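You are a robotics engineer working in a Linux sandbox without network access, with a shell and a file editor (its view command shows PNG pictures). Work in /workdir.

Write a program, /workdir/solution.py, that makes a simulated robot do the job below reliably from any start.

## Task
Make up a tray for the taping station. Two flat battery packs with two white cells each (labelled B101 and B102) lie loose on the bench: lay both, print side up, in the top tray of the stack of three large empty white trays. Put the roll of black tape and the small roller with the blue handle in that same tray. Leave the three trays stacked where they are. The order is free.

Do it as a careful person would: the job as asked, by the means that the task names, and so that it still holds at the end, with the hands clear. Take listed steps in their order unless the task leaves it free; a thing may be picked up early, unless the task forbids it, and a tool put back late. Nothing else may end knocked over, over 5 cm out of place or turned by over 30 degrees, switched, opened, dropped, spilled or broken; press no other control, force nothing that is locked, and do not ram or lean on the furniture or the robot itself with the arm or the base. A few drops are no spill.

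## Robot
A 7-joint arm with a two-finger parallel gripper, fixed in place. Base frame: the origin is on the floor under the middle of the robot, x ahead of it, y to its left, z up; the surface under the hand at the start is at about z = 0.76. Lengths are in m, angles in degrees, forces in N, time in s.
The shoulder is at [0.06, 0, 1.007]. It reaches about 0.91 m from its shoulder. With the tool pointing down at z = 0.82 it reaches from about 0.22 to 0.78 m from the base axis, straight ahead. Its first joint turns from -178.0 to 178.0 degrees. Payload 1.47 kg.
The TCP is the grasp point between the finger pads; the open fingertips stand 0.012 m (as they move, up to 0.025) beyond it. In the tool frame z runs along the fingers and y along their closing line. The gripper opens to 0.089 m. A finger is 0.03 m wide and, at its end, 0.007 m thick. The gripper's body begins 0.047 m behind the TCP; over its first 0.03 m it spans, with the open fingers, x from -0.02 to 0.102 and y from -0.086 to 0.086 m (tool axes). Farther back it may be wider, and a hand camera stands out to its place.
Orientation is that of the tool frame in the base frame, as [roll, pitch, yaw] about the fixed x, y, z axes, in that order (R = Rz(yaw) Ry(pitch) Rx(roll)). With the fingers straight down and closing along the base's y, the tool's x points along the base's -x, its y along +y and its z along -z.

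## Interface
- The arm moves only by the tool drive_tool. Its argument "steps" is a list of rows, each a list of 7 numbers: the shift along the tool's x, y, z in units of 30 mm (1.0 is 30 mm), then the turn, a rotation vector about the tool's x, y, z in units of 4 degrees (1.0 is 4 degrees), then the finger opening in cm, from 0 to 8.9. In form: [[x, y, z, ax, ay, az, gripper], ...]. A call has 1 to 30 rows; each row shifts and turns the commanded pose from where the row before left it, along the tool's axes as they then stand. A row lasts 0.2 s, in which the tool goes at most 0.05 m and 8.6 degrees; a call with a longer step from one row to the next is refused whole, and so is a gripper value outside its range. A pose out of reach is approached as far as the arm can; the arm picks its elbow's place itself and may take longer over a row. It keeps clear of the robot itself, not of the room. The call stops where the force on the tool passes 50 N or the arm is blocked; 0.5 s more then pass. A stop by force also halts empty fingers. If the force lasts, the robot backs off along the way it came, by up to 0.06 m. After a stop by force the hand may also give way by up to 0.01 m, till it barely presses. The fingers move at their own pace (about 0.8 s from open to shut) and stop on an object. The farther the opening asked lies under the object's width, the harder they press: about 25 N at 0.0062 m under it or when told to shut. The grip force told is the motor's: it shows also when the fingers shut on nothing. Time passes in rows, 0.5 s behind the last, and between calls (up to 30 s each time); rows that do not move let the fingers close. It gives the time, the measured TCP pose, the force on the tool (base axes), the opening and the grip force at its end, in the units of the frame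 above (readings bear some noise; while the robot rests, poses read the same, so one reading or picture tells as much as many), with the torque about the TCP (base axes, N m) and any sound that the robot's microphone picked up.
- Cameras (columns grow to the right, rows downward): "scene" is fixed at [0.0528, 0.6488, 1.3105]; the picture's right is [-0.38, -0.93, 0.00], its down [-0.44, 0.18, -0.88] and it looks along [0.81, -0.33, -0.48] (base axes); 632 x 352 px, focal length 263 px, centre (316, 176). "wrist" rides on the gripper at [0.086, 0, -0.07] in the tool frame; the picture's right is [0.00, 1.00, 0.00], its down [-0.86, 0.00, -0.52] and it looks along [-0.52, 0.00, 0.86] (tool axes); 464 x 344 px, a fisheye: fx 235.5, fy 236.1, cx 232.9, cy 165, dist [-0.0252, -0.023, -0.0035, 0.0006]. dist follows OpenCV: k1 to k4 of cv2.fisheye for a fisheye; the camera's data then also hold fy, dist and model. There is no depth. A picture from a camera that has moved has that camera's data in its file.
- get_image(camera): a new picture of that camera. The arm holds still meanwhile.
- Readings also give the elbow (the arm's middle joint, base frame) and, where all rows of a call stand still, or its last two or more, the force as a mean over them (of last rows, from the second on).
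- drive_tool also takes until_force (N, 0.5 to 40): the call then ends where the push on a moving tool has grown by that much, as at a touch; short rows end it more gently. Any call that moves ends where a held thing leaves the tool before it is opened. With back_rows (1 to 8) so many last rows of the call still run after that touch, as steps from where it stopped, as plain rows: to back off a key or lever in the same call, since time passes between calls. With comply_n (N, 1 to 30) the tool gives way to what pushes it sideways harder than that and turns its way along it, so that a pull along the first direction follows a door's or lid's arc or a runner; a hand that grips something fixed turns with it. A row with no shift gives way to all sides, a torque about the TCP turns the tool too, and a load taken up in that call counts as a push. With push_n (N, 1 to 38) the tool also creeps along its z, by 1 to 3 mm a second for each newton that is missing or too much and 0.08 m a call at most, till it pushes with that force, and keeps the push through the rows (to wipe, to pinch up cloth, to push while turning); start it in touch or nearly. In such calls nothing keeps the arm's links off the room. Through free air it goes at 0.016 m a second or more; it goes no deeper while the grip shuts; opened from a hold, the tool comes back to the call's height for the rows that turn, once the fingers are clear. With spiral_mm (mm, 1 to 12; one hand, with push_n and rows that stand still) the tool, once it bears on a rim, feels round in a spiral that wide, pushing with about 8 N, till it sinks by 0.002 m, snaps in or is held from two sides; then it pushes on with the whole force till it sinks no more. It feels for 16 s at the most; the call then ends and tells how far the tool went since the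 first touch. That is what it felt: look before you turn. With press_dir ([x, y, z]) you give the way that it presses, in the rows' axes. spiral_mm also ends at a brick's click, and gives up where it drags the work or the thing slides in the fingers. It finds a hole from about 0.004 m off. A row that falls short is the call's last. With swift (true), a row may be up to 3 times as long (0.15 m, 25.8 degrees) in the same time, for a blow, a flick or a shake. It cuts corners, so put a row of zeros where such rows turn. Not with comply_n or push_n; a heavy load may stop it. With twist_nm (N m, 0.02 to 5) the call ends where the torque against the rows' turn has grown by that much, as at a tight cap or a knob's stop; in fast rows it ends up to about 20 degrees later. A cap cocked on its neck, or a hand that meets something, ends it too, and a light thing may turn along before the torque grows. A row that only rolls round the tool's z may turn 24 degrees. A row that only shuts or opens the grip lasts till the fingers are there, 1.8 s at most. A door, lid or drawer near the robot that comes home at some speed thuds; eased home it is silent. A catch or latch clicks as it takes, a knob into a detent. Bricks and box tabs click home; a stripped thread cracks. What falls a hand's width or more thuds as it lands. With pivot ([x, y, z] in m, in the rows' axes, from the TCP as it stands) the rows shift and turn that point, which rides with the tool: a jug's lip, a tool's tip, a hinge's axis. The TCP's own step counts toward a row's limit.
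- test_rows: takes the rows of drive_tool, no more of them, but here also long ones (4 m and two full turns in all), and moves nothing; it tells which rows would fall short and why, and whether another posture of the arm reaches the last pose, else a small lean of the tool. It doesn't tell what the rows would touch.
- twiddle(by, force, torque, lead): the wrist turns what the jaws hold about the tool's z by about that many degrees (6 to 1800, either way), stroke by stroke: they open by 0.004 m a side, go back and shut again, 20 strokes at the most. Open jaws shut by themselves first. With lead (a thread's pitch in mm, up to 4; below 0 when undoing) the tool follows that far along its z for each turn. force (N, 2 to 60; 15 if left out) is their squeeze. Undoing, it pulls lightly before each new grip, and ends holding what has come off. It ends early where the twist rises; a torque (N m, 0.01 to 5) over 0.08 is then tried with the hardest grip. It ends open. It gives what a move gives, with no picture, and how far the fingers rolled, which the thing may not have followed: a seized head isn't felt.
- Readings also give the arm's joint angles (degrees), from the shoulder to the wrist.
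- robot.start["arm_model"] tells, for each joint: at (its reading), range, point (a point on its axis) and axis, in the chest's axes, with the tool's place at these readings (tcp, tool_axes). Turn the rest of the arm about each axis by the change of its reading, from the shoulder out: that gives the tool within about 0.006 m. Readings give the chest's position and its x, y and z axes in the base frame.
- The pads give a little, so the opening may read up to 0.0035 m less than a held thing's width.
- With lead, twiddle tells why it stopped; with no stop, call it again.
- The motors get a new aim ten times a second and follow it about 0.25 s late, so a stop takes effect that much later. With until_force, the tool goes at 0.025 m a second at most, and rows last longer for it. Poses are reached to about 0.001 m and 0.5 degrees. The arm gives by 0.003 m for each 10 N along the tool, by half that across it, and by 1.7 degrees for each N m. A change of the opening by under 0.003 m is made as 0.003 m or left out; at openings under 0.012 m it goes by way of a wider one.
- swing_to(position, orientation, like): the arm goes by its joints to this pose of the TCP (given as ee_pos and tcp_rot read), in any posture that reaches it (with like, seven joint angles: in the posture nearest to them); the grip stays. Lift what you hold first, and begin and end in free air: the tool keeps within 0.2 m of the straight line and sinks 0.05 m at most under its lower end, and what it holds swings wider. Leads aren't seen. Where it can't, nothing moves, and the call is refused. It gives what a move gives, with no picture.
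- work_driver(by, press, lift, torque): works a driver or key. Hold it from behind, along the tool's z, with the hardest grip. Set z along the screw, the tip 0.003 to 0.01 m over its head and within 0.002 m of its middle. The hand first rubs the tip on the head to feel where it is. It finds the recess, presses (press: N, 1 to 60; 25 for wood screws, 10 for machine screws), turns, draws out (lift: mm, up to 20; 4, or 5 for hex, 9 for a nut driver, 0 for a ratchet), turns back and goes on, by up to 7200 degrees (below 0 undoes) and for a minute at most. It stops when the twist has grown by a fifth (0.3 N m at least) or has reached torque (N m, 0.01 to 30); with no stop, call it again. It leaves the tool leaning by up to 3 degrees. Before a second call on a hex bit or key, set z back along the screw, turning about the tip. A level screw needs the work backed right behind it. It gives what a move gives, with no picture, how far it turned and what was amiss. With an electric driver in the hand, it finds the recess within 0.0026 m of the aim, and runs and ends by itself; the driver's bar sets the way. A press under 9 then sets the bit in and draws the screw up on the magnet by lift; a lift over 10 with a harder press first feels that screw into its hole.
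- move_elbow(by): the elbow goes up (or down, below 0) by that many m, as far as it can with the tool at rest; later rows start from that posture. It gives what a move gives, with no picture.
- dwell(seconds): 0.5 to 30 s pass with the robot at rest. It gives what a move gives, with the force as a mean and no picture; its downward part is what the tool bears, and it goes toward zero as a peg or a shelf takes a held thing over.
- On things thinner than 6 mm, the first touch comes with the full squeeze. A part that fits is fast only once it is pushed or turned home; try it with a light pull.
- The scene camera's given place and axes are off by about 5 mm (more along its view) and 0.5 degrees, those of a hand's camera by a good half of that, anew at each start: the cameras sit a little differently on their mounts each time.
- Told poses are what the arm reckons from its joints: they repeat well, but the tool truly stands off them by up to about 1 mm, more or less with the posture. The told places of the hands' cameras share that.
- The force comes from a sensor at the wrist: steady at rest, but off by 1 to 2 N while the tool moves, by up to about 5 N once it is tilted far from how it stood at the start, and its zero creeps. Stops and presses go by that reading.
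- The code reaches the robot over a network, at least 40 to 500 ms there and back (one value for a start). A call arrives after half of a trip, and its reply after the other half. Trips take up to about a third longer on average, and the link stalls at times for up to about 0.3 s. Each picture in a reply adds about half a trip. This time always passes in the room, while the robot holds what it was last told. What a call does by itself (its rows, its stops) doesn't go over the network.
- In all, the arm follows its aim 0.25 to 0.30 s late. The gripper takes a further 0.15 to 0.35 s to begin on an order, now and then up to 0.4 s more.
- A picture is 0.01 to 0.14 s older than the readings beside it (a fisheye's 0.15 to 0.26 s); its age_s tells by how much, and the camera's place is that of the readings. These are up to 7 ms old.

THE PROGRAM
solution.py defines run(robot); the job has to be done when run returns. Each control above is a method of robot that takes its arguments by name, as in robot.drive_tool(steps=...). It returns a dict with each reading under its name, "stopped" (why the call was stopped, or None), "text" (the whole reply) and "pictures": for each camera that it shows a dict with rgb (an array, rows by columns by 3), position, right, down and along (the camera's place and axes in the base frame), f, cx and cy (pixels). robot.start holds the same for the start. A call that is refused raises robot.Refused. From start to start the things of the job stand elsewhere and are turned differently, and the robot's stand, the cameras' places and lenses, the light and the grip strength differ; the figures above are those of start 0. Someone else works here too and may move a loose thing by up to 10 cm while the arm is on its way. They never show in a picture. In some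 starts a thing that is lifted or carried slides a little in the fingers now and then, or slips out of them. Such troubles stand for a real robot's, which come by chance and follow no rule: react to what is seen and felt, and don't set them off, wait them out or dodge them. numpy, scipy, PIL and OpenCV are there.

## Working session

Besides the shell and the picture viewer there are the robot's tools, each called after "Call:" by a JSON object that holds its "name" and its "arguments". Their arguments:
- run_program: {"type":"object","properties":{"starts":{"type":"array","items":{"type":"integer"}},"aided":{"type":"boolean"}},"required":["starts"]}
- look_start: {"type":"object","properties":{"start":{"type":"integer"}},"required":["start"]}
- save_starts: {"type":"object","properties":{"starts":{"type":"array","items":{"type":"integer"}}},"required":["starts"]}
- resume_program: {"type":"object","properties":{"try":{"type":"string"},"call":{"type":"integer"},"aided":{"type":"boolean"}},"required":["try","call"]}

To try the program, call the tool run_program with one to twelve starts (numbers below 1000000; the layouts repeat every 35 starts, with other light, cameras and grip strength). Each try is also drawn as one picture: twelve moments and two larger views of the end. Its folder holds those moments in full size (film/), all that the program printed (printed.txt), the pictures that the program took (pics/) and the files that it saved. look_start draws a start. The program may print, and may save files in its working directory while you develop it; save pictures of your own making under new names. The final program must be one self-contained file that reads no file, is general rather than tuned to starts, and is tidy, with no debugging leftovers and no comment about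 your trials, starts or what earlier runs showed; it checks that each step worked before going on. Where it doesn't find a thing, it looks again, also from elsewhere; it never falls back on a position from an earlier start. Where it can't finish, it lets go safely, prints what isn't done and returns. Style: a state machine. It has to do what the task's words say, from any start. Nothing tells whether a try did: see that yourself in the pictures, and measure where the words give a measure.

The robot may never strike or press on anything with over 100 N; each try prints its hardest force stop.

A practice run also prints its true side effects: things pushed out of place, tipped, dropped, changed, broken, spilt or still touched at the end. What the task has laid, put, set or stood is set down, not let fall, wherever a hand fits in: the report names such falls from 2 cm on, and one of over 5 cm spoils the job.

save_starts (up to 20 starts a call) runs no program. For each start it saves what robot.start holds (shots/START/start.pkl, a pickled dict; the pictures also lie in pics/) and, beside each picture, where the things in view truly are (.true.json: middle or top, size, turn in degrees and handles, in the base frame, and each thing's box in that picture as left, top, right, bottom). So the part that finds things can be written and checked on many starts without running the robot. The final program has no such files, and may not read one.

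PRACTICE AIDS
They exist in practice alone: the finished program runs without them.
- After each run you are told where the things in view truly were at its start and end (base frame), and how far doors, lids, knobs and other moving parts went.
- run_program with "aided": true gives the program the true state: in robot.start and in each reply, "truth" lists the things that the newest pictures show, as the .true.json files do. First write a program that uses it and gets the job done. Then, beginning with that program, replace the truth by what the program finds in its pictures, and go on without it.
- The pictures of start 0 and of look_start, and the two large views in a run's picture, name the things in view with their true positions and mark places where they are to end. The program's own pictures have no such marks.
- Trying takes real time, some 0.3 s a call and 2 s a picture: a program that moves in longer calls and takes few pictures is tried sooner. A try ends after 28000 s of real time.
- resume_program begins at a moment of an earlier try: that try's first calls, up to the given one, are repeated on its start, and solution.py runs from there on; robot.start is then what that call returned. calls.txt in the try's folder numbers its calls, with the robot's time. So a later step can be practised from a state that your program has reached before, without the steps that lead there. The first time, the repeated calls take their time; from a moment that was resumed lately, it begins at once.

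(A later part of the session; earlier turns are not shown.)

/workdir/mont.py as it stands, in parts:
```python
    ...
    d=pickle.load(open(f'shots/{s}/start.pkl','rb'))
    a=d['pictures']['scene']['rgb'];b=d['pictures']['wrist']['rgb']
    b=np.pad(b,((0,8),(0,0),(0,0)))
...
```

View /workdir/v/a.png

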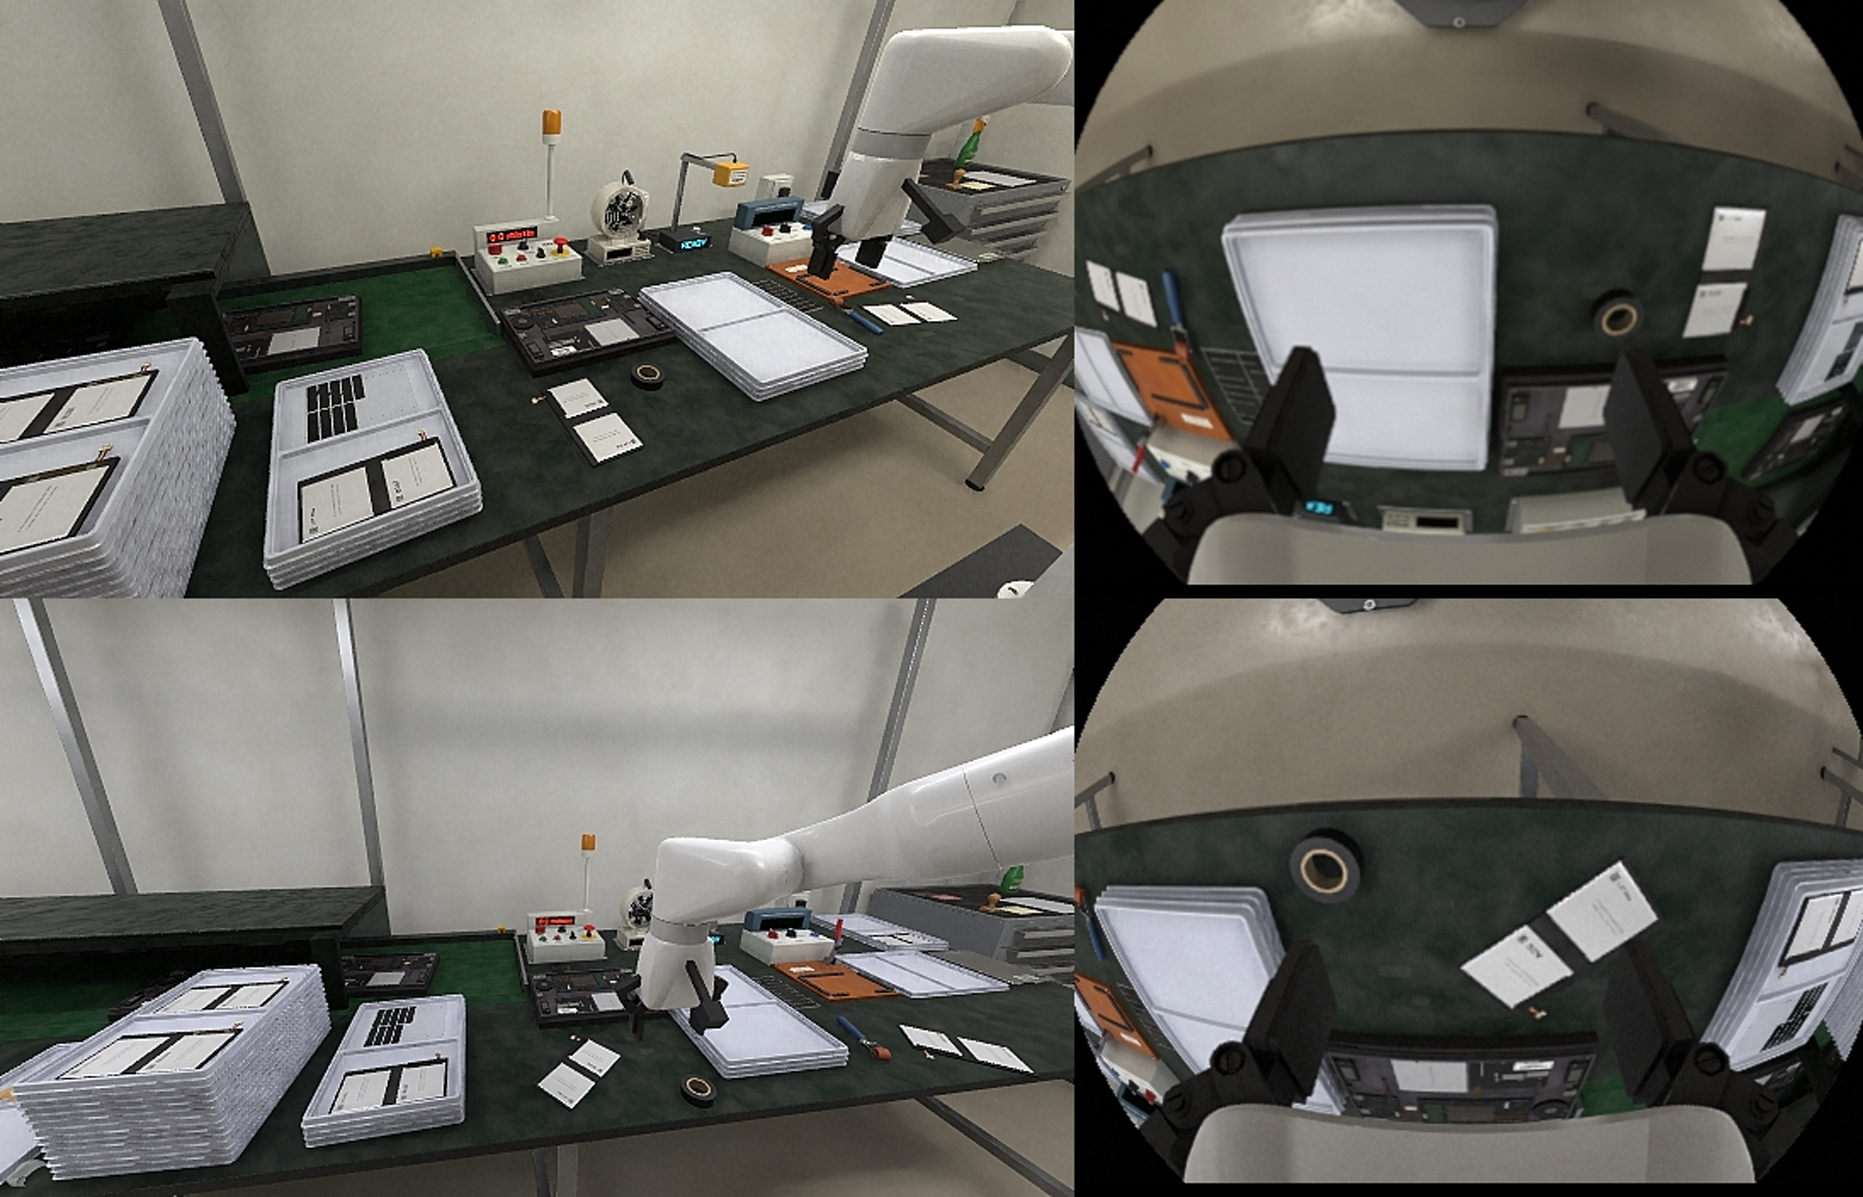

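View /workdir/v/b.png

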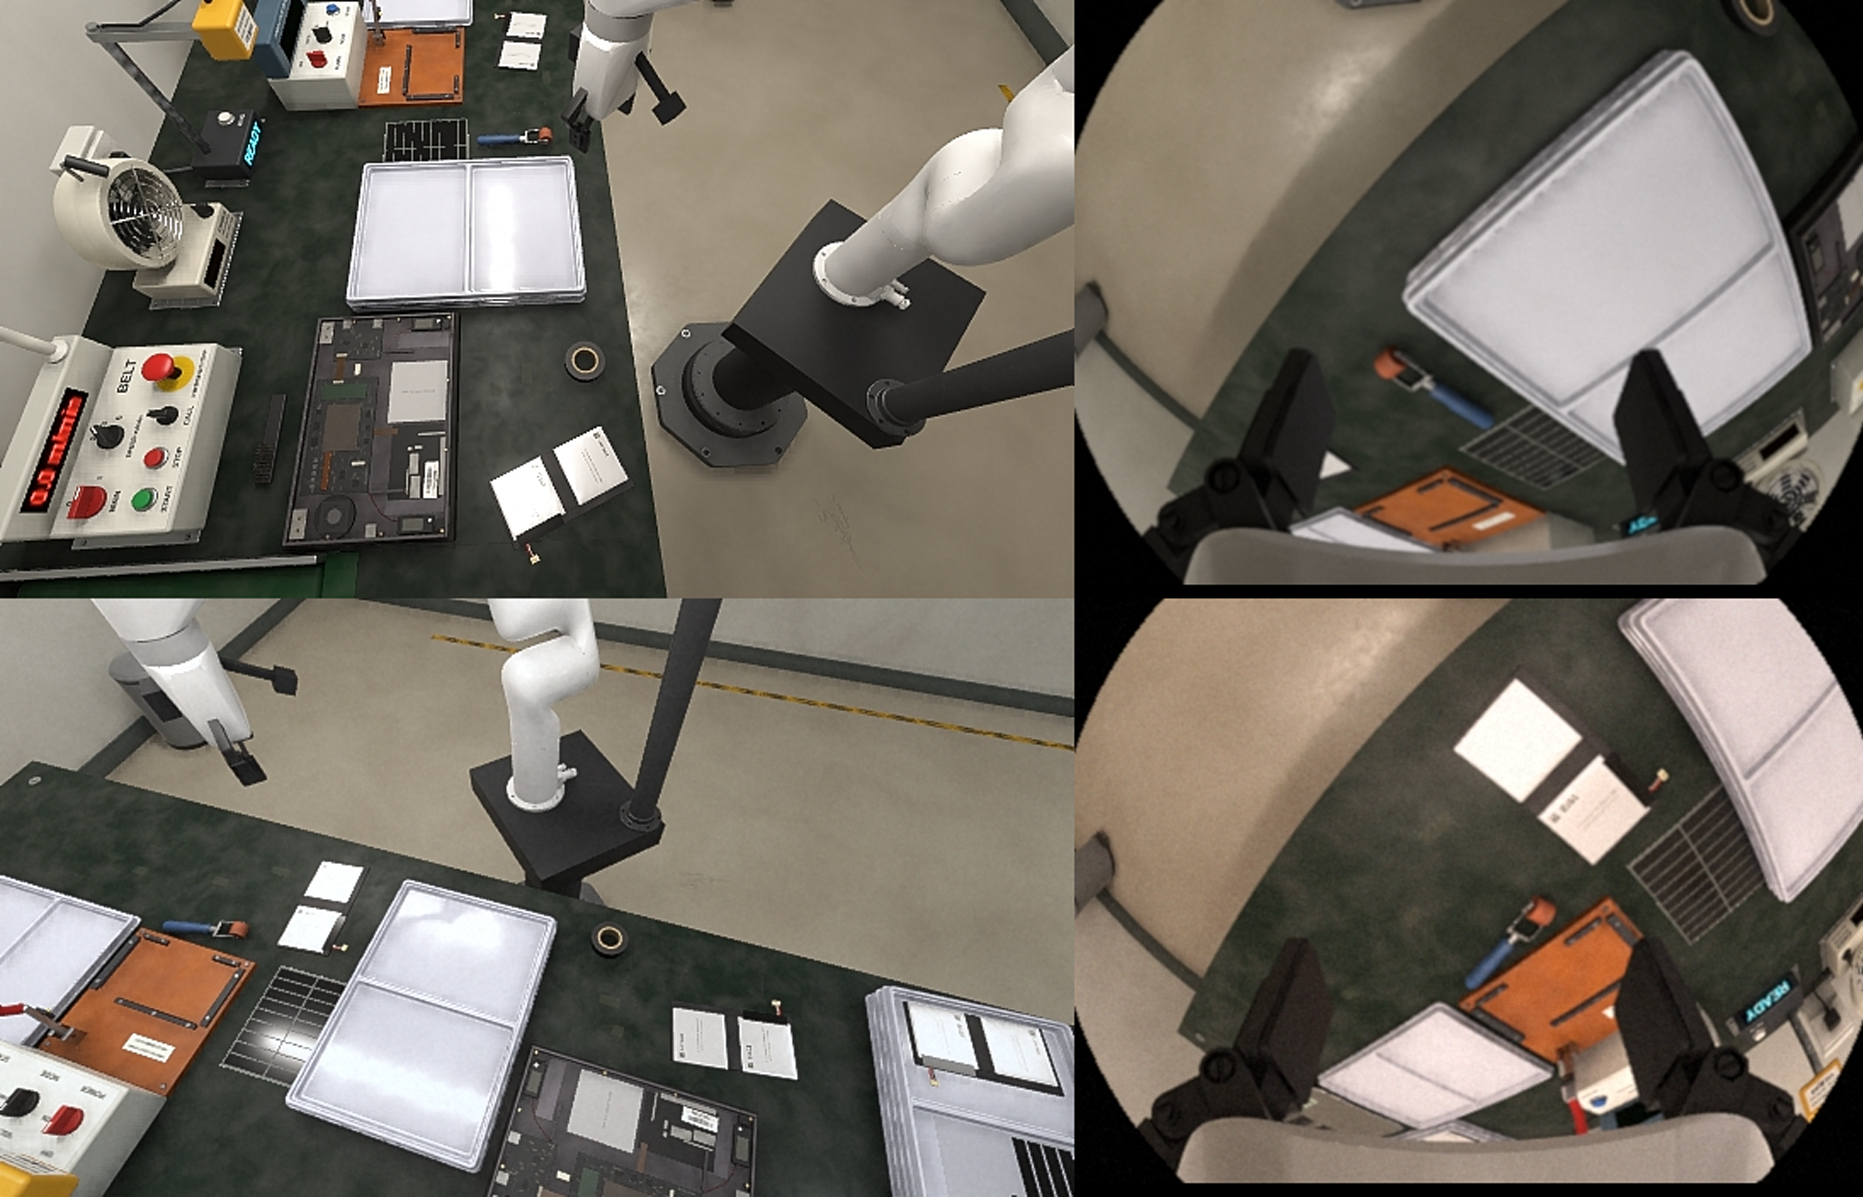

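View /workdir/v/c.png

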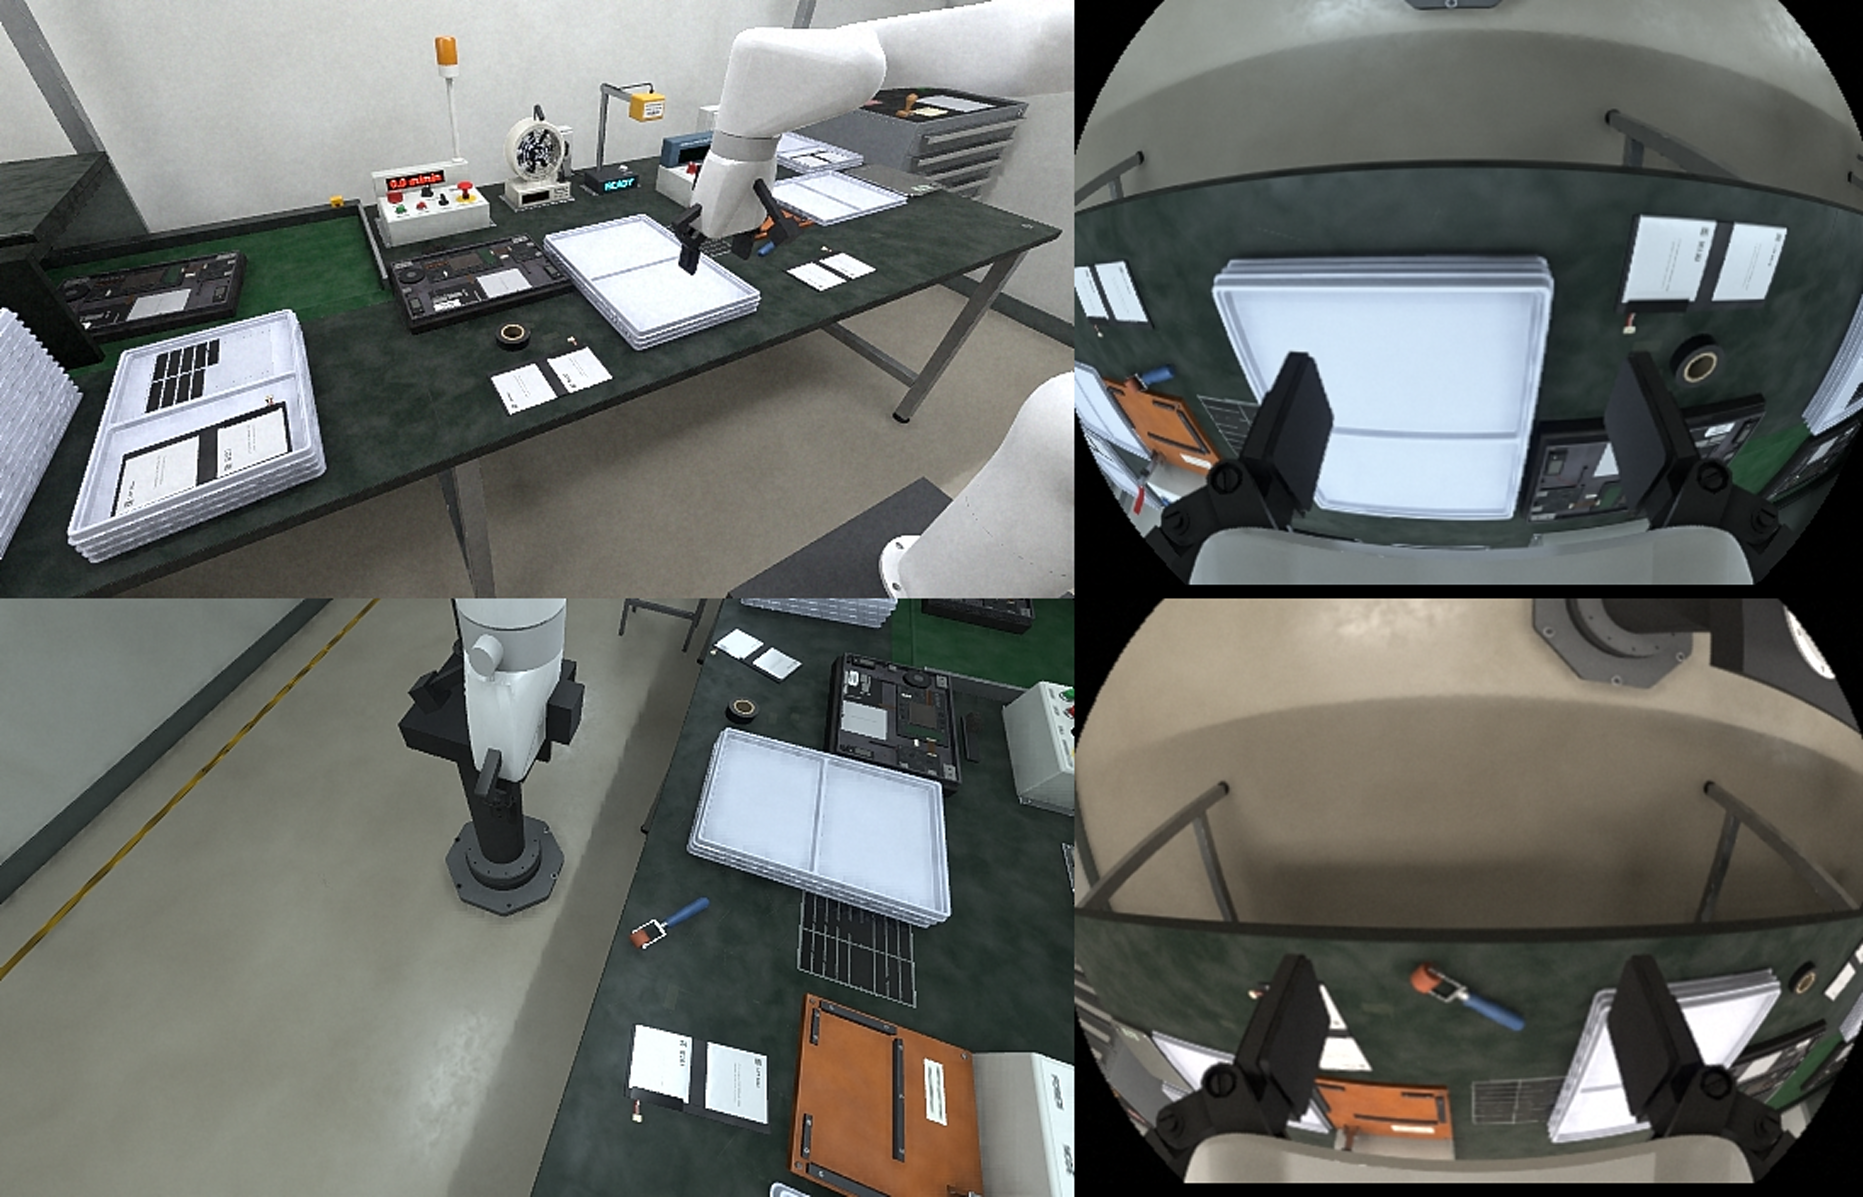

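```bash
cd /workdir; cat > dev.py <<'E'
import json,pickle,numpy as np,cv2
def truth(s):
    T={}
    for c in('scene','wrist'):
        for t in json.load(open(f'shots/{s}/pics/000_{c}.true.json'))['things']:
            T[(t['name'],tuple(t['centre']))]=t
    return list(T.values())
def start(s): return pickle.load(open(f'shots/{s}/start.pkl','rb'))
def project(c,P):
    d=P-np.array(c['position']);x=d@np.array(c['right']);y=d@np.array(c['down']);z=d@np.array(c['along'])
    if c.get('model')=='fisheye':
        r=np.hypot(x,y)+1e-12;t=np.arctan2(r,z);k=c['dist'];td=t*(1+k[0]*t**2+k[1]*t**4+k[2]*t**6+k[3]*t**8)
        return np.stack([c['cx']+c['f']*td*x/r,c['cy']+c['fy']*td*y/r],-1),t<1.1
    return np.stack([c['cx']+c['f']*x/z,c['cy']+c['f']*y/z],-1),z>0.05
def bench(s):
    t=[t for t in truth(s) if t['name']=='large tray'][0]
    a=np.radians(t['yaw']+90);n=np.array([np.cos(a),np.sin(a)]);u=np.array([n[1],-n[0]])
    return np.array(t['centre'][:2]),u,n
E
cat > b1.py <<'E'
from dev import *
U,V=np.meshgrid(np.arange(-1.1,1.1,0.00125),np.arange(0.55,-0.85,-0.00125))
ims=[]
for s in [9,29,32,14,18,33,4,2,17,34,20,26,3]:
    o,u,n=bench(s);c=start(s)['pictures']['scene']
    P=np.dstack([o[0]+U*u[0]+V*n[0],o[1]+U*u[1]+V*n[1],0*U+0.76])
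    p,ok=project(c,P);p=p.astype('f4');ok&=(p[...,0]>0)&(p[...,0]<631)&(p[...,1]>0)&(p[...,1]<351)
    im=cv2.remap(c['rgb'],p[...,0],p[...,1],cv2.INTER_LINEAR).astype('f4');im[~ok]=np.nan;ims.append(im)
m=np.nan_to_num(np.nanmedian(ims,0)).astype('u1')[:,:,::-1].copy()
m=(255*(m/255.)**0.7).astype('u1')
px=lambda a,b:(int((a+1.1)/0.00125),int((0.55-b)/0.00125))
for s in range(35):
    o,u,n=bench(s)
    d=np.array([0.06,0])-o;cv2.circle(m,px(d@u,d@n),5,(0,0,0),-1)
    out=f'{s} sh {d@u:.2f} {d@n:.2f} |'
    for t in sorted(truth(s),key=lambda t:t['name']):
        col={'plain battery pack':(0,0,255),'insulating tape':(0,255,255),'tape roller':(255,100,0)}.get(t['name'])
        if col:
            d=np.array(t['centre'][:2])-o;cv2.circle(m,px(d@u,d@n),4,col,-1)
            out+=f" {t['name'][-4:]} {d@u:.2f} {d@n:.2f} r{np.hypot(t['centre'][0]-.06,t['centre'][1]):.2f} |"
    print(out)
for a in np.arange(-1,1.01,0.1): cv2.putText(m,f'{a:.1f}',px(a,-0.83),0,0.5,(255,255,255));cv2.line(m,px(a,-0.85),px(a,-0.8),(255,255,255))
for a in np.arange(-.8,.51,0.1): cv2.putText(m,f'{a:.1f}',px(-1.09,a),0,0.5,(0,255,255));cv2.line(m,px(-1.1,a),px(-1.05,a),(0,255,255))
cv2.imwrite('v/a.png',m)
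E
python b1.py 2>/dev/null
```

```text
0 sh -0.10 -0.60 | tape -0.29 -0.07 r0.57 | pack -0.44 -0.12 r0.60 | pack 0.45 -0.08 r0.75 | ller 0.30 -0.06 r0.67 |
1 sh -0.10 -0.71 | tape -0.22 -0.22 r0.50 | pack -0.43 -0.13 r0.67 | pack 0.44 -0.19 r0.75 | ller 0.25 -0.12 r0.68 |
2 sh -0.04 -0.66 | tape -0.36 -0.04 r0.69 | pack -0.43 -0.17 r0.62 | pack 0.46 -0.13 r0.73 | ller 0.26 -0.19 r0.56 |
3 sh -0.04 -0.66 | tape -0.24 -0.13 r0.56 | pack -0.42 -0.18 r0.60 | pack 0.50 -0.14 r0.76 | ller 0.35 -0.08 r0.69 |
4 sh -0.10 -0.60 | tape -0.22 -0.13 r0.49 | pack -0.47 -0.19 r0.56 | pack 0.50 -0.10 r0.78 | ller 0.24 -0.04 r0.66 |
5 sh -0.04 -0.60 | tape -0.27 -0.19 r0.47 | pack -0.42 -0.12 r0.62 | pack 0.42 -0.17 r0.63 | ller 0.21 -0.18 r0.50 |
6 sh -0.04 -0.66 | tape -0.29 -0.18 r0.53 | pack -0.46 -0.15 r0.65 | pack 0.26 -0.17 r0.57 | ller 0.41 -0.05 r0.76 |
7 sh -0.10 -0.66 | tape -0.24 -0.04 r0.63 | pack -0.42 -0.19 r0.57 | pack 0.46 -0.15 r0.75 | ller 0.23 -0.11 r0.63 |
8 sh -0.10 -0.66 | tape -0.20 -0.07 r0.60 | pack -0.45 -0.10 r0.66 | pack 0.46 -0.15 r0.75 | ller 0.26 -0.08 r0.68 |
9 sh -0.10 -0.67 | tape -0.25 -0.18 r0.51 | pack -0.42 -0.14 r0.63 | pack 0.51 -0.11 r0.83 | ller 0.21 -0.08 r0.67 |
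10 sh -0.10 -0.66 | tape -0.19 -0.13 r0.53 | pack -0.41 -0.17 r0.58 | pack 0.55 -0.18 r0.80 | ller 0.37 -0.09 r0.73 |
11 sh -0.14 -0.60 | tape -0.21 -0.07 r0.54 | pack -0.46 -0.15 r0.55 | pack 0.53 -0.17 r0.80 | ller 0.32 -0.10 r0.68 |
12 sh -0.04 -0.60 | tape -0.25 -0.07 r0.57 | pack -0.44 -0.12 r0.63 | pack 0.44 -0.09 r0.71 | ller 0.26 -0.09 r0.60 |
13 sh -0.04 -0.60 | tape -0.25 -0.19 r0.46 | pack -0.45 -0.08 r0.66 | pack 0.51 -0.15 r0.72 | ller 0.30 -0.03 r0.67 |
14 sh -0.10 -0.72 | tape -0.29 -0.08 r0.67 | pack -0.46 -0.16 r0.67 | pack 0.51 -0.19 r0.82 | ller 0.35 -0.08 r0.79 |
15 sh -0.14 -0.66 | tape -0.21 -0.06 r0.60 | pack -0.35 -0.16 r0.54 | pack 0.42 -0.16 r0.75 | ller 0.26 -0.12 r0.68 |
16 sh -0.10 -0.60 | tape -0.21 -0.07 r0.55 | pack -0.39 -0.11 r0.57 | pack 0.43 -0.18 r0.68 | ller 0.36 -0.06 r0.71 |
17 sh -0.04 -0.66 | tape -0.25 -0.10 r0.59 | pack -0.40 -0.19 r0.59 | pack 0.58 -0.14 r0.81 | ller 0.32 -0.14 r0.63 |
18 sh -0.10 -0.62 | tape -0.25 -0.17 r0.47 | pack -0.40 -0.12 r0.59 | pack 0.49 -0.18 r0.74 | ller 0.43 -0.02 r0.80 |
19 sh -0.14 -0.66 | tape -0.30 -0.05 r0.62 | pack -0.30 -0.18 r0.50 | pack 0.46 -0.17 r0.78 | ller 0.43 -0.03 r0.84 |
20 sh -0.14 -0.66 | tape -0.20 -0.05 r0.61 | pack -0.44 -0.12 r0.61 | pack 0.50 -0.16 r0.82 | ller 0.29 -0.18 r0.65 |
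21 sh -0.14 -0.66 | tape -0.23 -0.12 r0.54 | pack -0.47 -0.14 r0.61 | pack 0.51 -0.19 r0.80 | ller 0.19 -0.10 r0.64 |
22 sh -0.04 -0.71 | tape -0.26 -0.08 r0.66 | pack -0.47 -0.15 r0.70 | pack 0.43 -0.09 r0.78 | ller 0.31 -0.22 r0.60 |
23 sh -0.10 -0.71 | tape -0.24 -0.10 r0.62 | pack -0.45 -0.16 r0.65 | pack 0.45 -0.20 r0.74 | ller 0.25 -0.09 r0.70 |
24 sh -0.10 -0.66 | tape -0.29 -0.17 r0.52 | pack -0.46 -0.12 r0.65 | pack 0.34 -0.10 r0.71 | ller 0.19 -0.13 r0.60 |
25 sh 0.10 -0.46 | tape -0.24 -0.07 r0.52 | pack -0.44 -0.11 r0.64 | pack 0.58 -0.13 r0.58 | ller 0.41 -0.06 r0.50 |
26 sh -0.10 -0.66 | tape -0.28 -0.19 r0.50 | pack -0.39 -0.15 r0.59 | pack 0.31 -0.19 r0.62 | ller 0.24 -0.03 r0.71 |
27 sh -0.10 -0.66 | tape -0.23 -0.22 r0.45 | pack -0.44 -0.13 r0.63 | pack 0.44 -0.09 r0.78 | ller 0.23 -0.09 r0.66 |
28 sh -0.04 -0.66 | tape -0.33 -0.07 r0.65 | pack -0.30 -0.18 r0.54 | pack 0.40 -0.15 r0.67 | ller 0.37 -0.02 r0.76 |
29 sh -0.00 -0.52 | tape -0.23 -0.19 r0.40 | pack -0.45 -0.09 r0.63 | pack 0.27 -0.12 r0.49 | ller 0.45 -0.01 r0.68 |
30 sh -0.04 -0.66 | tape -0.28 -0.07 r0.63 | pack -0.27 -0.22 r0.50 | pack 0.34 -0.15 r0.64 | ller 0.37 -0.06 r0.73 |
31 sh -0.10 -0.71 | tape -0.25 -0.09 r0.63 | pack -0.45 -0.14 r0.66 | pack 0.49 -0.16 r0.80 | ller 0.33 -0.17 r0.68 |
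32 sh -0.10 -0.66 | tape -0.24 -0.16 r0.52 | pack -0.46 -0.15 r0.62 | pack 0.49 -0.10 r0.80 | ller 0.28 -0.19 r0.60 |
33 sh 0.05 -0.57 | tape -0.46 -0.05 r0.73 | pack -0.38 -0.18 r0.58 | pack 0.52 -0.11 r0.66 | ller 0.27 -0.02 r0.60 |
34 sh -0.10 -0.71 | tape -0.27 -0.24 r0.50 | pack -0.44 -0.14 r0.66 | pack 0.44 -0.18 r0.75 | ller 0.19 -0.09 r0.68 |
```

View /workdir/v/a.png

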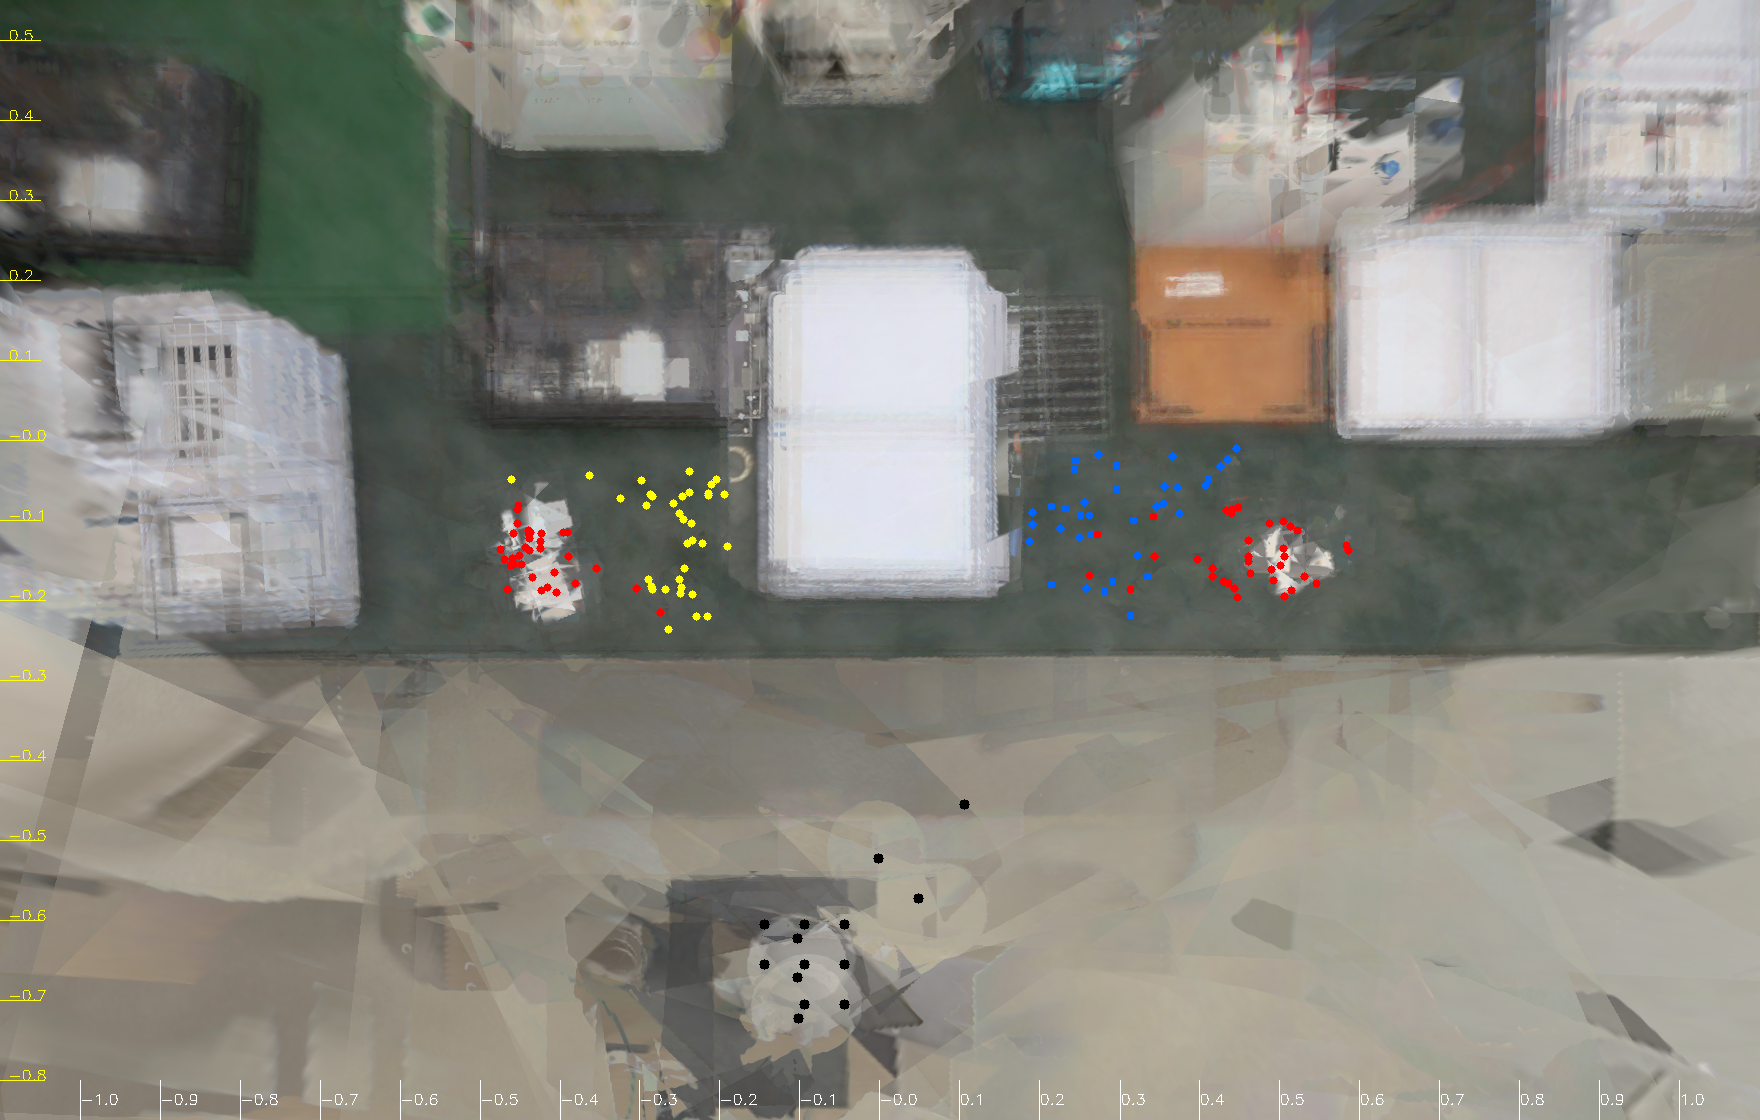

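```bash
cd /workdir; cat > lib0.py <<'E'
import numpy as np, cv2, pickle
from scipy.spatial.transform import Rotation as Rot
UP=np.array([0,0,1.])
def unit(v): v=np.asarray(v,float); return v/np.linalg.norm(v)
def heading(a): return np.array([np.cos(a),np.sin(a),0.])
def turn(axis,a): return Rot.from_rotvec(unit(axis)*a).as_matrix()
def down_tool(az,lean=0.):
    h=heading(az); z=-UP*np.cos(lean)+h*np.sin(lean); x=h*np.cos(lean)+UP*np.sin(lean)
    return np.column_stack([x,np.cross(z,x),z])
def flat_tool(az,dip,side):
    h=heading(az); z=h*np.cos(dip)-UP*np.sin(dip); y=side*(h*np.sin(dip)+UP*np.cos(dip))
    return np.column_stack([np.cross(y,z),y,z])
class Kin:
    def __init__(s,st):
        m=st['arm_model'];C=np.array(st['chest axes']).T;o=np.array(st['chest position'])
        s.q0=np.radians(m['at']);s.lim=np.radians(m['range']);s.pt=np.array(m['point'])@C.T+o
        s.ax=np.array([unit(C@a) for a in m['axis']]);s.p0=C@m['tcp']+o;s.R0=C@np.array(m['tool_axes']).T
        s.K=[np.cross(np.eye(3),a) for a in s.ax]
    def fk(s,q):
        R=np.eye(3);t=np.zeros(3);P=[];A=[]
        for i in range(7):
            P.append(R@s.pt[i]+t);A.append(R@s.ax[i]);d=q[i]-s.q0[i];K=s.K[i]
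            Q=np.eye(3)+np.sin(d)*K+(1-np.cos(d))*K@K
            t=t+R@(s.pt[i]-Q@s.pt[i]);R=R@Q
        return R@s.p0+t,R@s.R0,np.array(P),np.array(A)
    def ik(s,p,R,q=None,n=60):
        if q is None:
            d=p-s.pt[0]-0.25*R[:,2];q=np.array([np.arctan2(d[1],d[0]),0.5,0,1.5,0,0.6,0])
        q=q.copy()
        for i in range(n):
            a,B,P,A=s.fk(q);e=np.r_[p-a,0.3*Rot.from_matrix(R@B.T).as_rotvec()]
            if np.linalg.norm(e)<3e-4: break
            J=np.vstack([np.cross(A,a-P).T,0.3*A.T])
            dq=J.T@np.linalg.solve(J@J.T+(1e-4+0.05*e@e)*np.eye(6),e)
            q=np.clip(q+dq/max(1,abs(dq).max()/0.4),s.lim[:,0]+.05,s.lim[:,1]-.05)
        return q,np.linalg.norm(e)
class Arm:
    def __init__(s,robot):
        s.r=robot;s.take(robot.start);s.grip=s.last['opening']
        s.kin=Kin(robot.start) if 'arm_model' in robot.start else None
    def take(s,d):
        s.last=d;s.p=np.array(d['ee_pos']);s.R=Rot.from_euler('xyz',d['tcp_rot'],degrees=True).as_matrix();return d
    def rows(s,way,grip,v=0.045,w=8):
        out=[];p,R=s.p,s.R
        for p1,R1 in way:
            rv=Rot.from_matrix(R.T@R1).as_rotvec();n=int(max(1,np.ceil(np.linalg.norm(p1-p)/v),np.ceil(np.degrees(np.linalg.norm(rv))/w)))
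            for i in range(n):
                Ri=R@Rot.from_rotvec(rv*i/n).as_matrix()
                out.append([*(Ri.T@(p1-p)/n/0.03),*(np.degrees(rv)/n/4),min(8.9,grip*100)])
            p,R=p1,R1
        return [[float(x) for x in r] for r in out]
    def go(s,p=None,R=None,grip=None,v=0.045,w=8,hold=0,tag='',**k):
        if grip is not None:s.grip=grip
        p=s.p if p is None else np.array(p,float);R=s.R if R is None else R
        rows=s.rows([(p,R)],s.grip,v,w)+[[0,0,0,0,0,0,min(8.9,s.grip*100)]]*hold
        for i in range(0,len(rows),30):
            d=s.take(s.r.drive_tool(steps=rows[i:i+30],**k))
            if d['stopped']:break
        s.log(tag,p,R);return d
    def log(s,tag,p,R):
        d=s.last
        print(tag,'t',d['time_s'],'p',d['ee_pos'],'err',np.round((s.p-p)*1000,1),round(np.degrees(Rot.from_matrix(R.T@s.R).magnitude()),1),'F',d['ft_force'],'T',d['torque'],'o',d['opening'],d['gripper_force'],'q',np.round(d['joint angles']),d['stopped'] or '')
    def swing(s,p,R,tag='swing',q=None):
        p=np.array(p,float)
        q,e=s.kin.ik(p,R,q)
        d=s.take(s.r.swing_to(position=p.tolist(),orientation=Rot.from_matrix(R).as_euler('xyz',degrees=True).tolist(),like=np.degrees(q).tolist()))
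        s.log(tag+str(np.round(np.degrees(q))),p,R);return d
    def look(s,cam='wrist'):
        return s.r.get_image(camera=cam)
def things(d,name):
    t=d['truth']
    if isinstance(t,dict): t=t.get('things',t)
    return [x for x in t if x['name']==name]
E
cat > e1.py <<'E'
def run(robot):
    print(str(robot.start['truth'])[:300])
    a=Arm(robot)
    a.swing([0.45,0.0,1.15],down_tool(0,0.5))
    d=a.look();print(d.keys(),d['text'])
    d=a.go([0.50,0.344,0.90],down_tool(0,0.5));print(d.keys(),d['text'],list(d.get('pictures',{})))
    a.look();a.look('scene')
    def pk():
        d=a.look('scene');print([(t['centre'],t['yaw'],t['tilt']) for t in things(d,'plain battery pack')])
    R=down_tool(np.pi/2)
    a.go([0.548,0.344,0.80],R,grip=0.088)
    d=a.go([0.548,0.344,0.76],R,until_force=4,v=0.003,tag='touch');print(d['text'])
    pk()
    d=a.go(a.p+[-0.02,0,0],R,push_n=8,v=0.004,tag='drag');print(d['text'])
    pk()
    R2=down_tool(np.pi/2-0.5)
    a.go(a.p,R2,push_n=8,w=3,tag='rot')
    pk()
    R2=down_tool(np.pi/2-1.0)
    a.go(a.p,R2,push_n=20,w=3,tag='rot')
    pk()
    a.go(a.p+[0,0,0.12])
    a.go([0.55,0.19,0.88],down_tool(0,0.5));a.look()
    a.go([0.66,-0.095,1.0],down_tool(0,0.5));a.look()
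    a.go([0.56,-0.39,0.88],down_tool(-0.6,0.5));a.look()
    a.go([0.56,-0.52,0.88],down_tool(-0.6,0.5),grip=0,hold=5);a.look()
E
cat lib0.py e1.py > solution.py
```

```text
(no output)
```

Call:
{"name": "run_program", "arguments": {"starts": [0], "aided": true}}

```text
start 0: the program ran to its end; ended at 45 s after 23 calls; force stops 0; side effects: none; picture: runs/003_start0/film.png
truly, at the start (base frame, m): plain battery pack middle [0.548, 0.344, 0.763], turned 2.0 degrees; large tray middle [0.665, -0.095, 0.794], turned -90.0 degrees; plain battery pack middle [0.581, -0.543, 0.763], turned -103.0 degrees; insulating tape middle [0.597, 0.192, 0.769], turned -17.0 degrees; tape roller middle [0.603, -0.391, 0.769], turned -12.0 degrees; large battery tray middle [0.665, -0.095, 0.781], turned -90.0 degrees; large battery tray middle [0.665, -0.095, 0.768], turned -90.0 degrees
truly, at the end (base frame, m): plain battery pack middle [0.548, 0.344, 0.763], turned 2.0 degrees; large tray middle [0.665, -0.095, 0.794], turned -90.0 degrees; plain battery pack middle [0.581, -0.543, 0.763], turned -103.0 degrees; insulating tape middle [0.597, 0.192, 0.769], turned -17.0 degrees; tape roller middle [0.603, -0.391, 0.769], turned -12.0 degrees; laid tape strip middle [0.607, -0.603, 0.766], turned -103.0 degrees; lead of pack b one zero one middle [0.625, -0.63, 0.762], turned to -0.9 degrees (shut 0.0, open 90.0); roller wheel middle [0.667, -0.405, 0.772], turned to -0.0 degrees (shut 0.0, open 360.0); tape strip middle [0.684, -0.342, 0.761], turned -89.0 degrees; tape strip middle [0.702, -0.342, 0.761], turned -89.0 degrees; tape strip middle [0.72, -0.341, 0.761], turned -89.0 degrees; right margin of the tape sheet middle [0.757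, -0.368, 0.76], turned to -0.0 degrees (shut 0.0, open 90.0); tape strip middle [0.738, -0.341, 0.761], turned -89.0 degrees; tape strip middle [0.756, -0.34, 0.761], turned -89.0 degrees; tape strip middle [0.682, -0.272, 0.761], turned -89.0 degrees; tape strip middle [0.774, -0.34, 0.761], turned -89.0 degrees
truly, parts that move: left margin of the part-used tape sheet turns from 0 (shut) to 90 (open) degrees: -0 at the start, -0 to -0 on the way, -0 at the end; lead of pack b one zero two turns from 0 (shut) to 90 (open) degrees: -0.9 at the start, -1 to -0.9 on the way, -1 at the end; lead of pack b one zero seven turns from 0 (shut) to 90 (open) degrees: -0.4 at the start, -0.4 to -0.4 on the way, -0.4 at the end; roller wheel turns from 0 (shut) to 360 (open) degrees: -0 at the start, -0 to -0 on the way, -0 at the end; right margin of the tape sheet turns from 0 (shut) to 90 (open) degrees: -0 at the start, -0 to -0 on the way, -0 at the end; lead of pack b one zero one turns from 0 (shut) to 90 (open) degrees: -0.9 at the start, -0.9 to -0.9 on the way, -0.9 at the end
1.0, 0.0, 0.0001], [0.0, 1.0, 0.0001], [-0.0001, -0.0001, 1.0]]
stopped in row 10: the force on the tool changed by as much as was asked; the commanded pose now lies on the row's line, as far along as the tool got
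[([0.548, 0.344, 0.763], 2.0, 0), ([0.581, -0.543, 0.763], -103.0, 0), ([0.502, 0.686, 0.805], -86.0, 0)]
drag t 19.9 p [0.5318, 0.3445, 0.7769] err [ 3.   0.1 -3.5] 0.8 F [1.8, -1.4, 9.2] T [-0.06, -0.26, 0.04] o 0.0899 4.6 q [ -7.  52.  55.  98. -50.  57. -24.] 
time_s: 19.9
ee_pos: [0.5318, 0.3445, 0.7769]
tcp_rot: [179.2, -0.1, 90.1]
ft_force: [1.8, -1.4, 9.2]
torque: [-0.06, -0.26, 0.04]
opening: 0.0899
gripper_force: 4.6
joint angles: [-7.4, 52.1, 54.7, 97.6, -50.4, 57.4, -24.0]
elbow: [0.3128, 0.011, 1.1631]
joints allow a turn about the tool's z of: [260.0, -160.0]
chest position: [-0.0002, -0.0001, 1.0071]
chest axes: [[1.0, 0.0, 0.0001], [0.0, 1.0, 0.0001], [-0.0001, -0.0001, 1.0]]
[([0.548, 0.344, 0.763], 2.0, 0), ([0.581, -0.543, 0.763], -103.0, 0), ([0.502, 0.686, 0.805], -86.0, 0)]
rot t 22.1 p [0.5303, 0.3458, 0.7789] err [-1.5  1.3  2. ] 25.9 F [0.3, -0.4, 0.1] T [0.07, 0.02, -0.01] o 0.0886 0.1 q [ -7.  52.  54.  97. -49.  58. -22.] stopped in row 3: the held thing left the tool; the commanded pose is now the measured one
[([0.548, 0.344, 0.763], 2.0, 0), ([0.581, -0.543, 0.763], -103.0, 0), ([0.502, 0.686, 0.805], -86.0, 0)]
rot t 28.4 p [0.5326, 0.3481, 0.7532] err [  2.3   2.3 -25.7] 0.6 F [-0.1, -0.4, 10.2] T [0.08, -0.02, 0.0] o 0.0896 6.1 q [  1.  49.  42.  98. -41.  50.  29.] 
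[([0.548, 0.344, 0.763], 2.0, 0), ([0.581, -0.543, 0.763], -103.0, 0), ([0.502, 0.686, 0.805], -86.0, 0)]
 t 30.5 p [0.5296, 0.3458, 0.8112] err [ -3.   -2.3 -62. ] 0.5 F [-0.1, -0.2, -0.2] T [0.03, -0.02, 0.0] o 0.0823 0.1 q [ -1.  42.  46.  98. -36.  56.  26.] stopped in row 2: the held thing left the tool; the commanded pose is now the measured one
 t 33.6 p [0.5505, 0.1909, 0.8803] err [0.5 0.9 0.3] 0.2 F [0.0, -0.3, 2.5] T [0.05, 0.19, 0.03] o 0.0878 0.0 q [-15.   8.  36. 134. -48.  18.  62.] 
 t 37.0 p [0.659, -0.0955, 0.9993] err [-1.  -0.5 -0.7] 0.2 F [-0.4, -0.3, 2.9] T [0.04, 0.17, 0.03] o 0.0878 0.0 q [-37.   8.  28. 114.   2.  31. -11.] 
 t 40.5 p [0.5614, -0.3908, 0.8789] err [ 1.4 -0.8 -1.1] 0.2 F [0.3, -1.0, 3.0] T [0.25, 0.22, 0.06] o 0.0878 0.0 q [-49.  23.  11. 114.  -6.  14.  -1.] 
 t 43.9 p [0.5599, -0.5189, 0.8802] err [-0.1  1.1  0.2] 0.2 F [0.2, -1.4, 3.1] T [0.31, 0.21, 0.09] o 0.0 20.2 q [-59.  38.  15.  90.  -4.  25. -12.]
```

```bash
cd /workdir; head -48 runs/003_start0/printed.txt | cut -c1-400| grep -v '^chest\|^elbow'; ls runs/003_start0 runs/003_start0/*/; head -5 runs/003_start0/calls.txt | cut -c1-200
```

```text
[{'name': 'plain battery pack', 'centre': [0.548, 0.344, 0.763], 'size': [0.19, 0.095, 0.006], 'yaw': 2.0, 'tilt': 0, 'foot_top_z': [0.76, 0.765]}, {'name': 'large tray', 'centre': [0.665, -0.095, 0.794], 'size': [0.285, 0.39, 0.017], 'yaw': -90.0, 'tilt': 0, 'foot_top_z': [0.786, 0.803]}, {'name': 
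swing[  0. -38.  -0. 131.   0.  59.   0.] t 3.8 p [0.4495, -0.0001, 1.1501] err [-0.5 -0.1  0.1] 0.2 F [-0.3, -0.6, 2.4] T [0.07, 0.15, 0.04] o 0.0889 0.0 q [  0. -38.  -0. 131.   0.  59.   0.] 
dict_keys(['stopped', 'text', 'taken', 'truth', 'pictures']) taken
 t 8.4 p [0.4995, 0.3425, 0.8993] err [-0.5 -1.5 -0.7] 0.2 F [-0.2, -0.2, 2.5] T [0.03, 0.15, 0.02] o 0.0889 0.1 q [ -4.  16.  48. 122. -54.  38.  82.] 
dict_keys(['stopped', 'text', 'time_s', 'ee_pos', 'tcp_rot', 'ft_force', 'torque', 'opening', 'gripper_force', 'joint angles', 'elbow', "joints allow a turn about the tool's z of", 'chest position', 'chest axes', 'truth', 'pictures']) time_s: 8.4
ee_pos: [0.4995, 0.3425, 0.8993]
tcp_rot: [-180.0, -28.5, -0.1]
ft_force: [-0.2, -0.2, 2.5]
torque: [0.03, 0.15, 0.02]
opening: 0.0889
gripper_force: 0.1
joint angles: [-3.6, 15.5, 48.1, 121.6, -54.1, 37.8, 82.5]
joints allow a turn about the tool's z of: [90.0, -260.0]
 t 13.3 p [0.5479, 0.3446, 0.8] err [-0.1  0.6  0. ] 0.3 F [0.1, -0.3, 0.3] T [0.06, 0.0, 0.0] o 0.0889 0.0 q [ -7.  53.  56.  92. -48.  62. -27.] 
touch t 16.3 p [0.5488, 0.3444, 0.7804] err [ 0.8  0.4 20.4] 0.2 F [-1.6, -2.0, 5.5] T [0.12, 0.04, -0.05] o 0.0819 2.5 q [ -6.  54.  55.  93. -50.  60. -27.] stopped in row 10: the force on the tool changed by as much as was asked; the commanded pose now lies on the row's line, as far along as the tool got
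time_s: 16.3
ee_pos: [0.5488, 0.3444, 0.7804]
tcp_rot: [-180.0, 0.1, 90.2]
ft_force: [-1.6, -2.0, 5.5]
torque: [0.12, 0.04, -0.05]
opening: 0.0819
gripper_force: 2.5
joint angles: [-6.2, 54.1, 54.6, 92.7, -49.6, 60.3, -26.7]
joints allow a turn about the tool's z of: [260.0, -150.0]
stopped in row 10: the force on the tool changed by as much as was asked; the commanded pose now lies on the row's line, as far along as the tool got
[([0.548, 0.344, 0.763], 2.0, 0), ([0.581, -0.543, 0.763], -103.0, 0), ([0.502, 0.686, 0.805], -86.0, 0)]
drag t 19.9 p [0.5318, 0.3445, 0.7769] err [ 3.   0.1 -3.5] 0.8 F [1.8, -1.4, 9.2] T [-0.06, -0.26, 0.04] o 0.0899 4.6 q [ -7.  52.  55.  98. -50.  57. -24.] 
time_s: 19.9
ee_pos: [0.5318, 0.3445, 0.7769]
tcp_rot: [179.2, -0.1, 90.1]
ft_force: [1.8, -1.4, 9.2]
torque: [-0.06, -0.26, 0.04]
opening: 0.0899
gripper_force: 4.6
joint angles: [-7.4, 52.1, 54.7, 97.6, -50.4, 57.4, -24.0]
joints allow a turn about the tool's z of: [260.0, -160.0]
[([0.548, 0.344, 0.763], 2.0, 0), ([0.581, -0.543, 0.763], -103.0, 0), ([0.502, 0.686, 0.805], -86.0, 0)]
rot t 22.1 p [0.5303, 0.3458, 0.7789] err [-1.5  1.3  2. ] 25.9 F [0.3, -0.4, 0.1] T [0.07, 0.02, -0.01] o 0.0886 0.1 q [ -7.  52.  54.  97. -49.  58. -22.] stopped in row 3: the held thing left the tool; the commanded pose is now the measured one
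[([0.548, 0.344, 0.763], 2.0, 0), ([0.581, -0.543, 0.763], -103.0, 0), ([0.502, 0.686, 0.805], -86.0, 0)]
runs/003_start0:
calls.txt
film
film.png
pics
printed.txt
solution.py

runs/003_start0/film/:
00_0s.png
01_8s.png
02_10s.png
03_16s.png
04_17s.png
05_20s.png
06_23s.png
07_28s.png
08_29s.png
09_34s.png
10_41s.png
11_45s.png

runs/003_start0/pics/:
000_scene.json
000_scene.png
000_wrist.json
000_wrist.png
002_wrist.json
002_wrist.png
005_wrist.json
005_wrist.png
006_scene.json
006_scene.png
010_scene.json
010_scene.png
012_scene.json
012_scene.png
014_scene.json
014_scene.png
017_scene.json
017_scene.png
020_wrist.json
020_wrist.png
023_wrist.json
023_wrist.png
026_wrist.json
026_wrist.png
028_wrist.json
028_wrist.png
1 3.8 s swing_to
2 4.3 s get_image
3 8.4 s drive_tool
4 8.9 s get_image
5 9.7 s get_image
```

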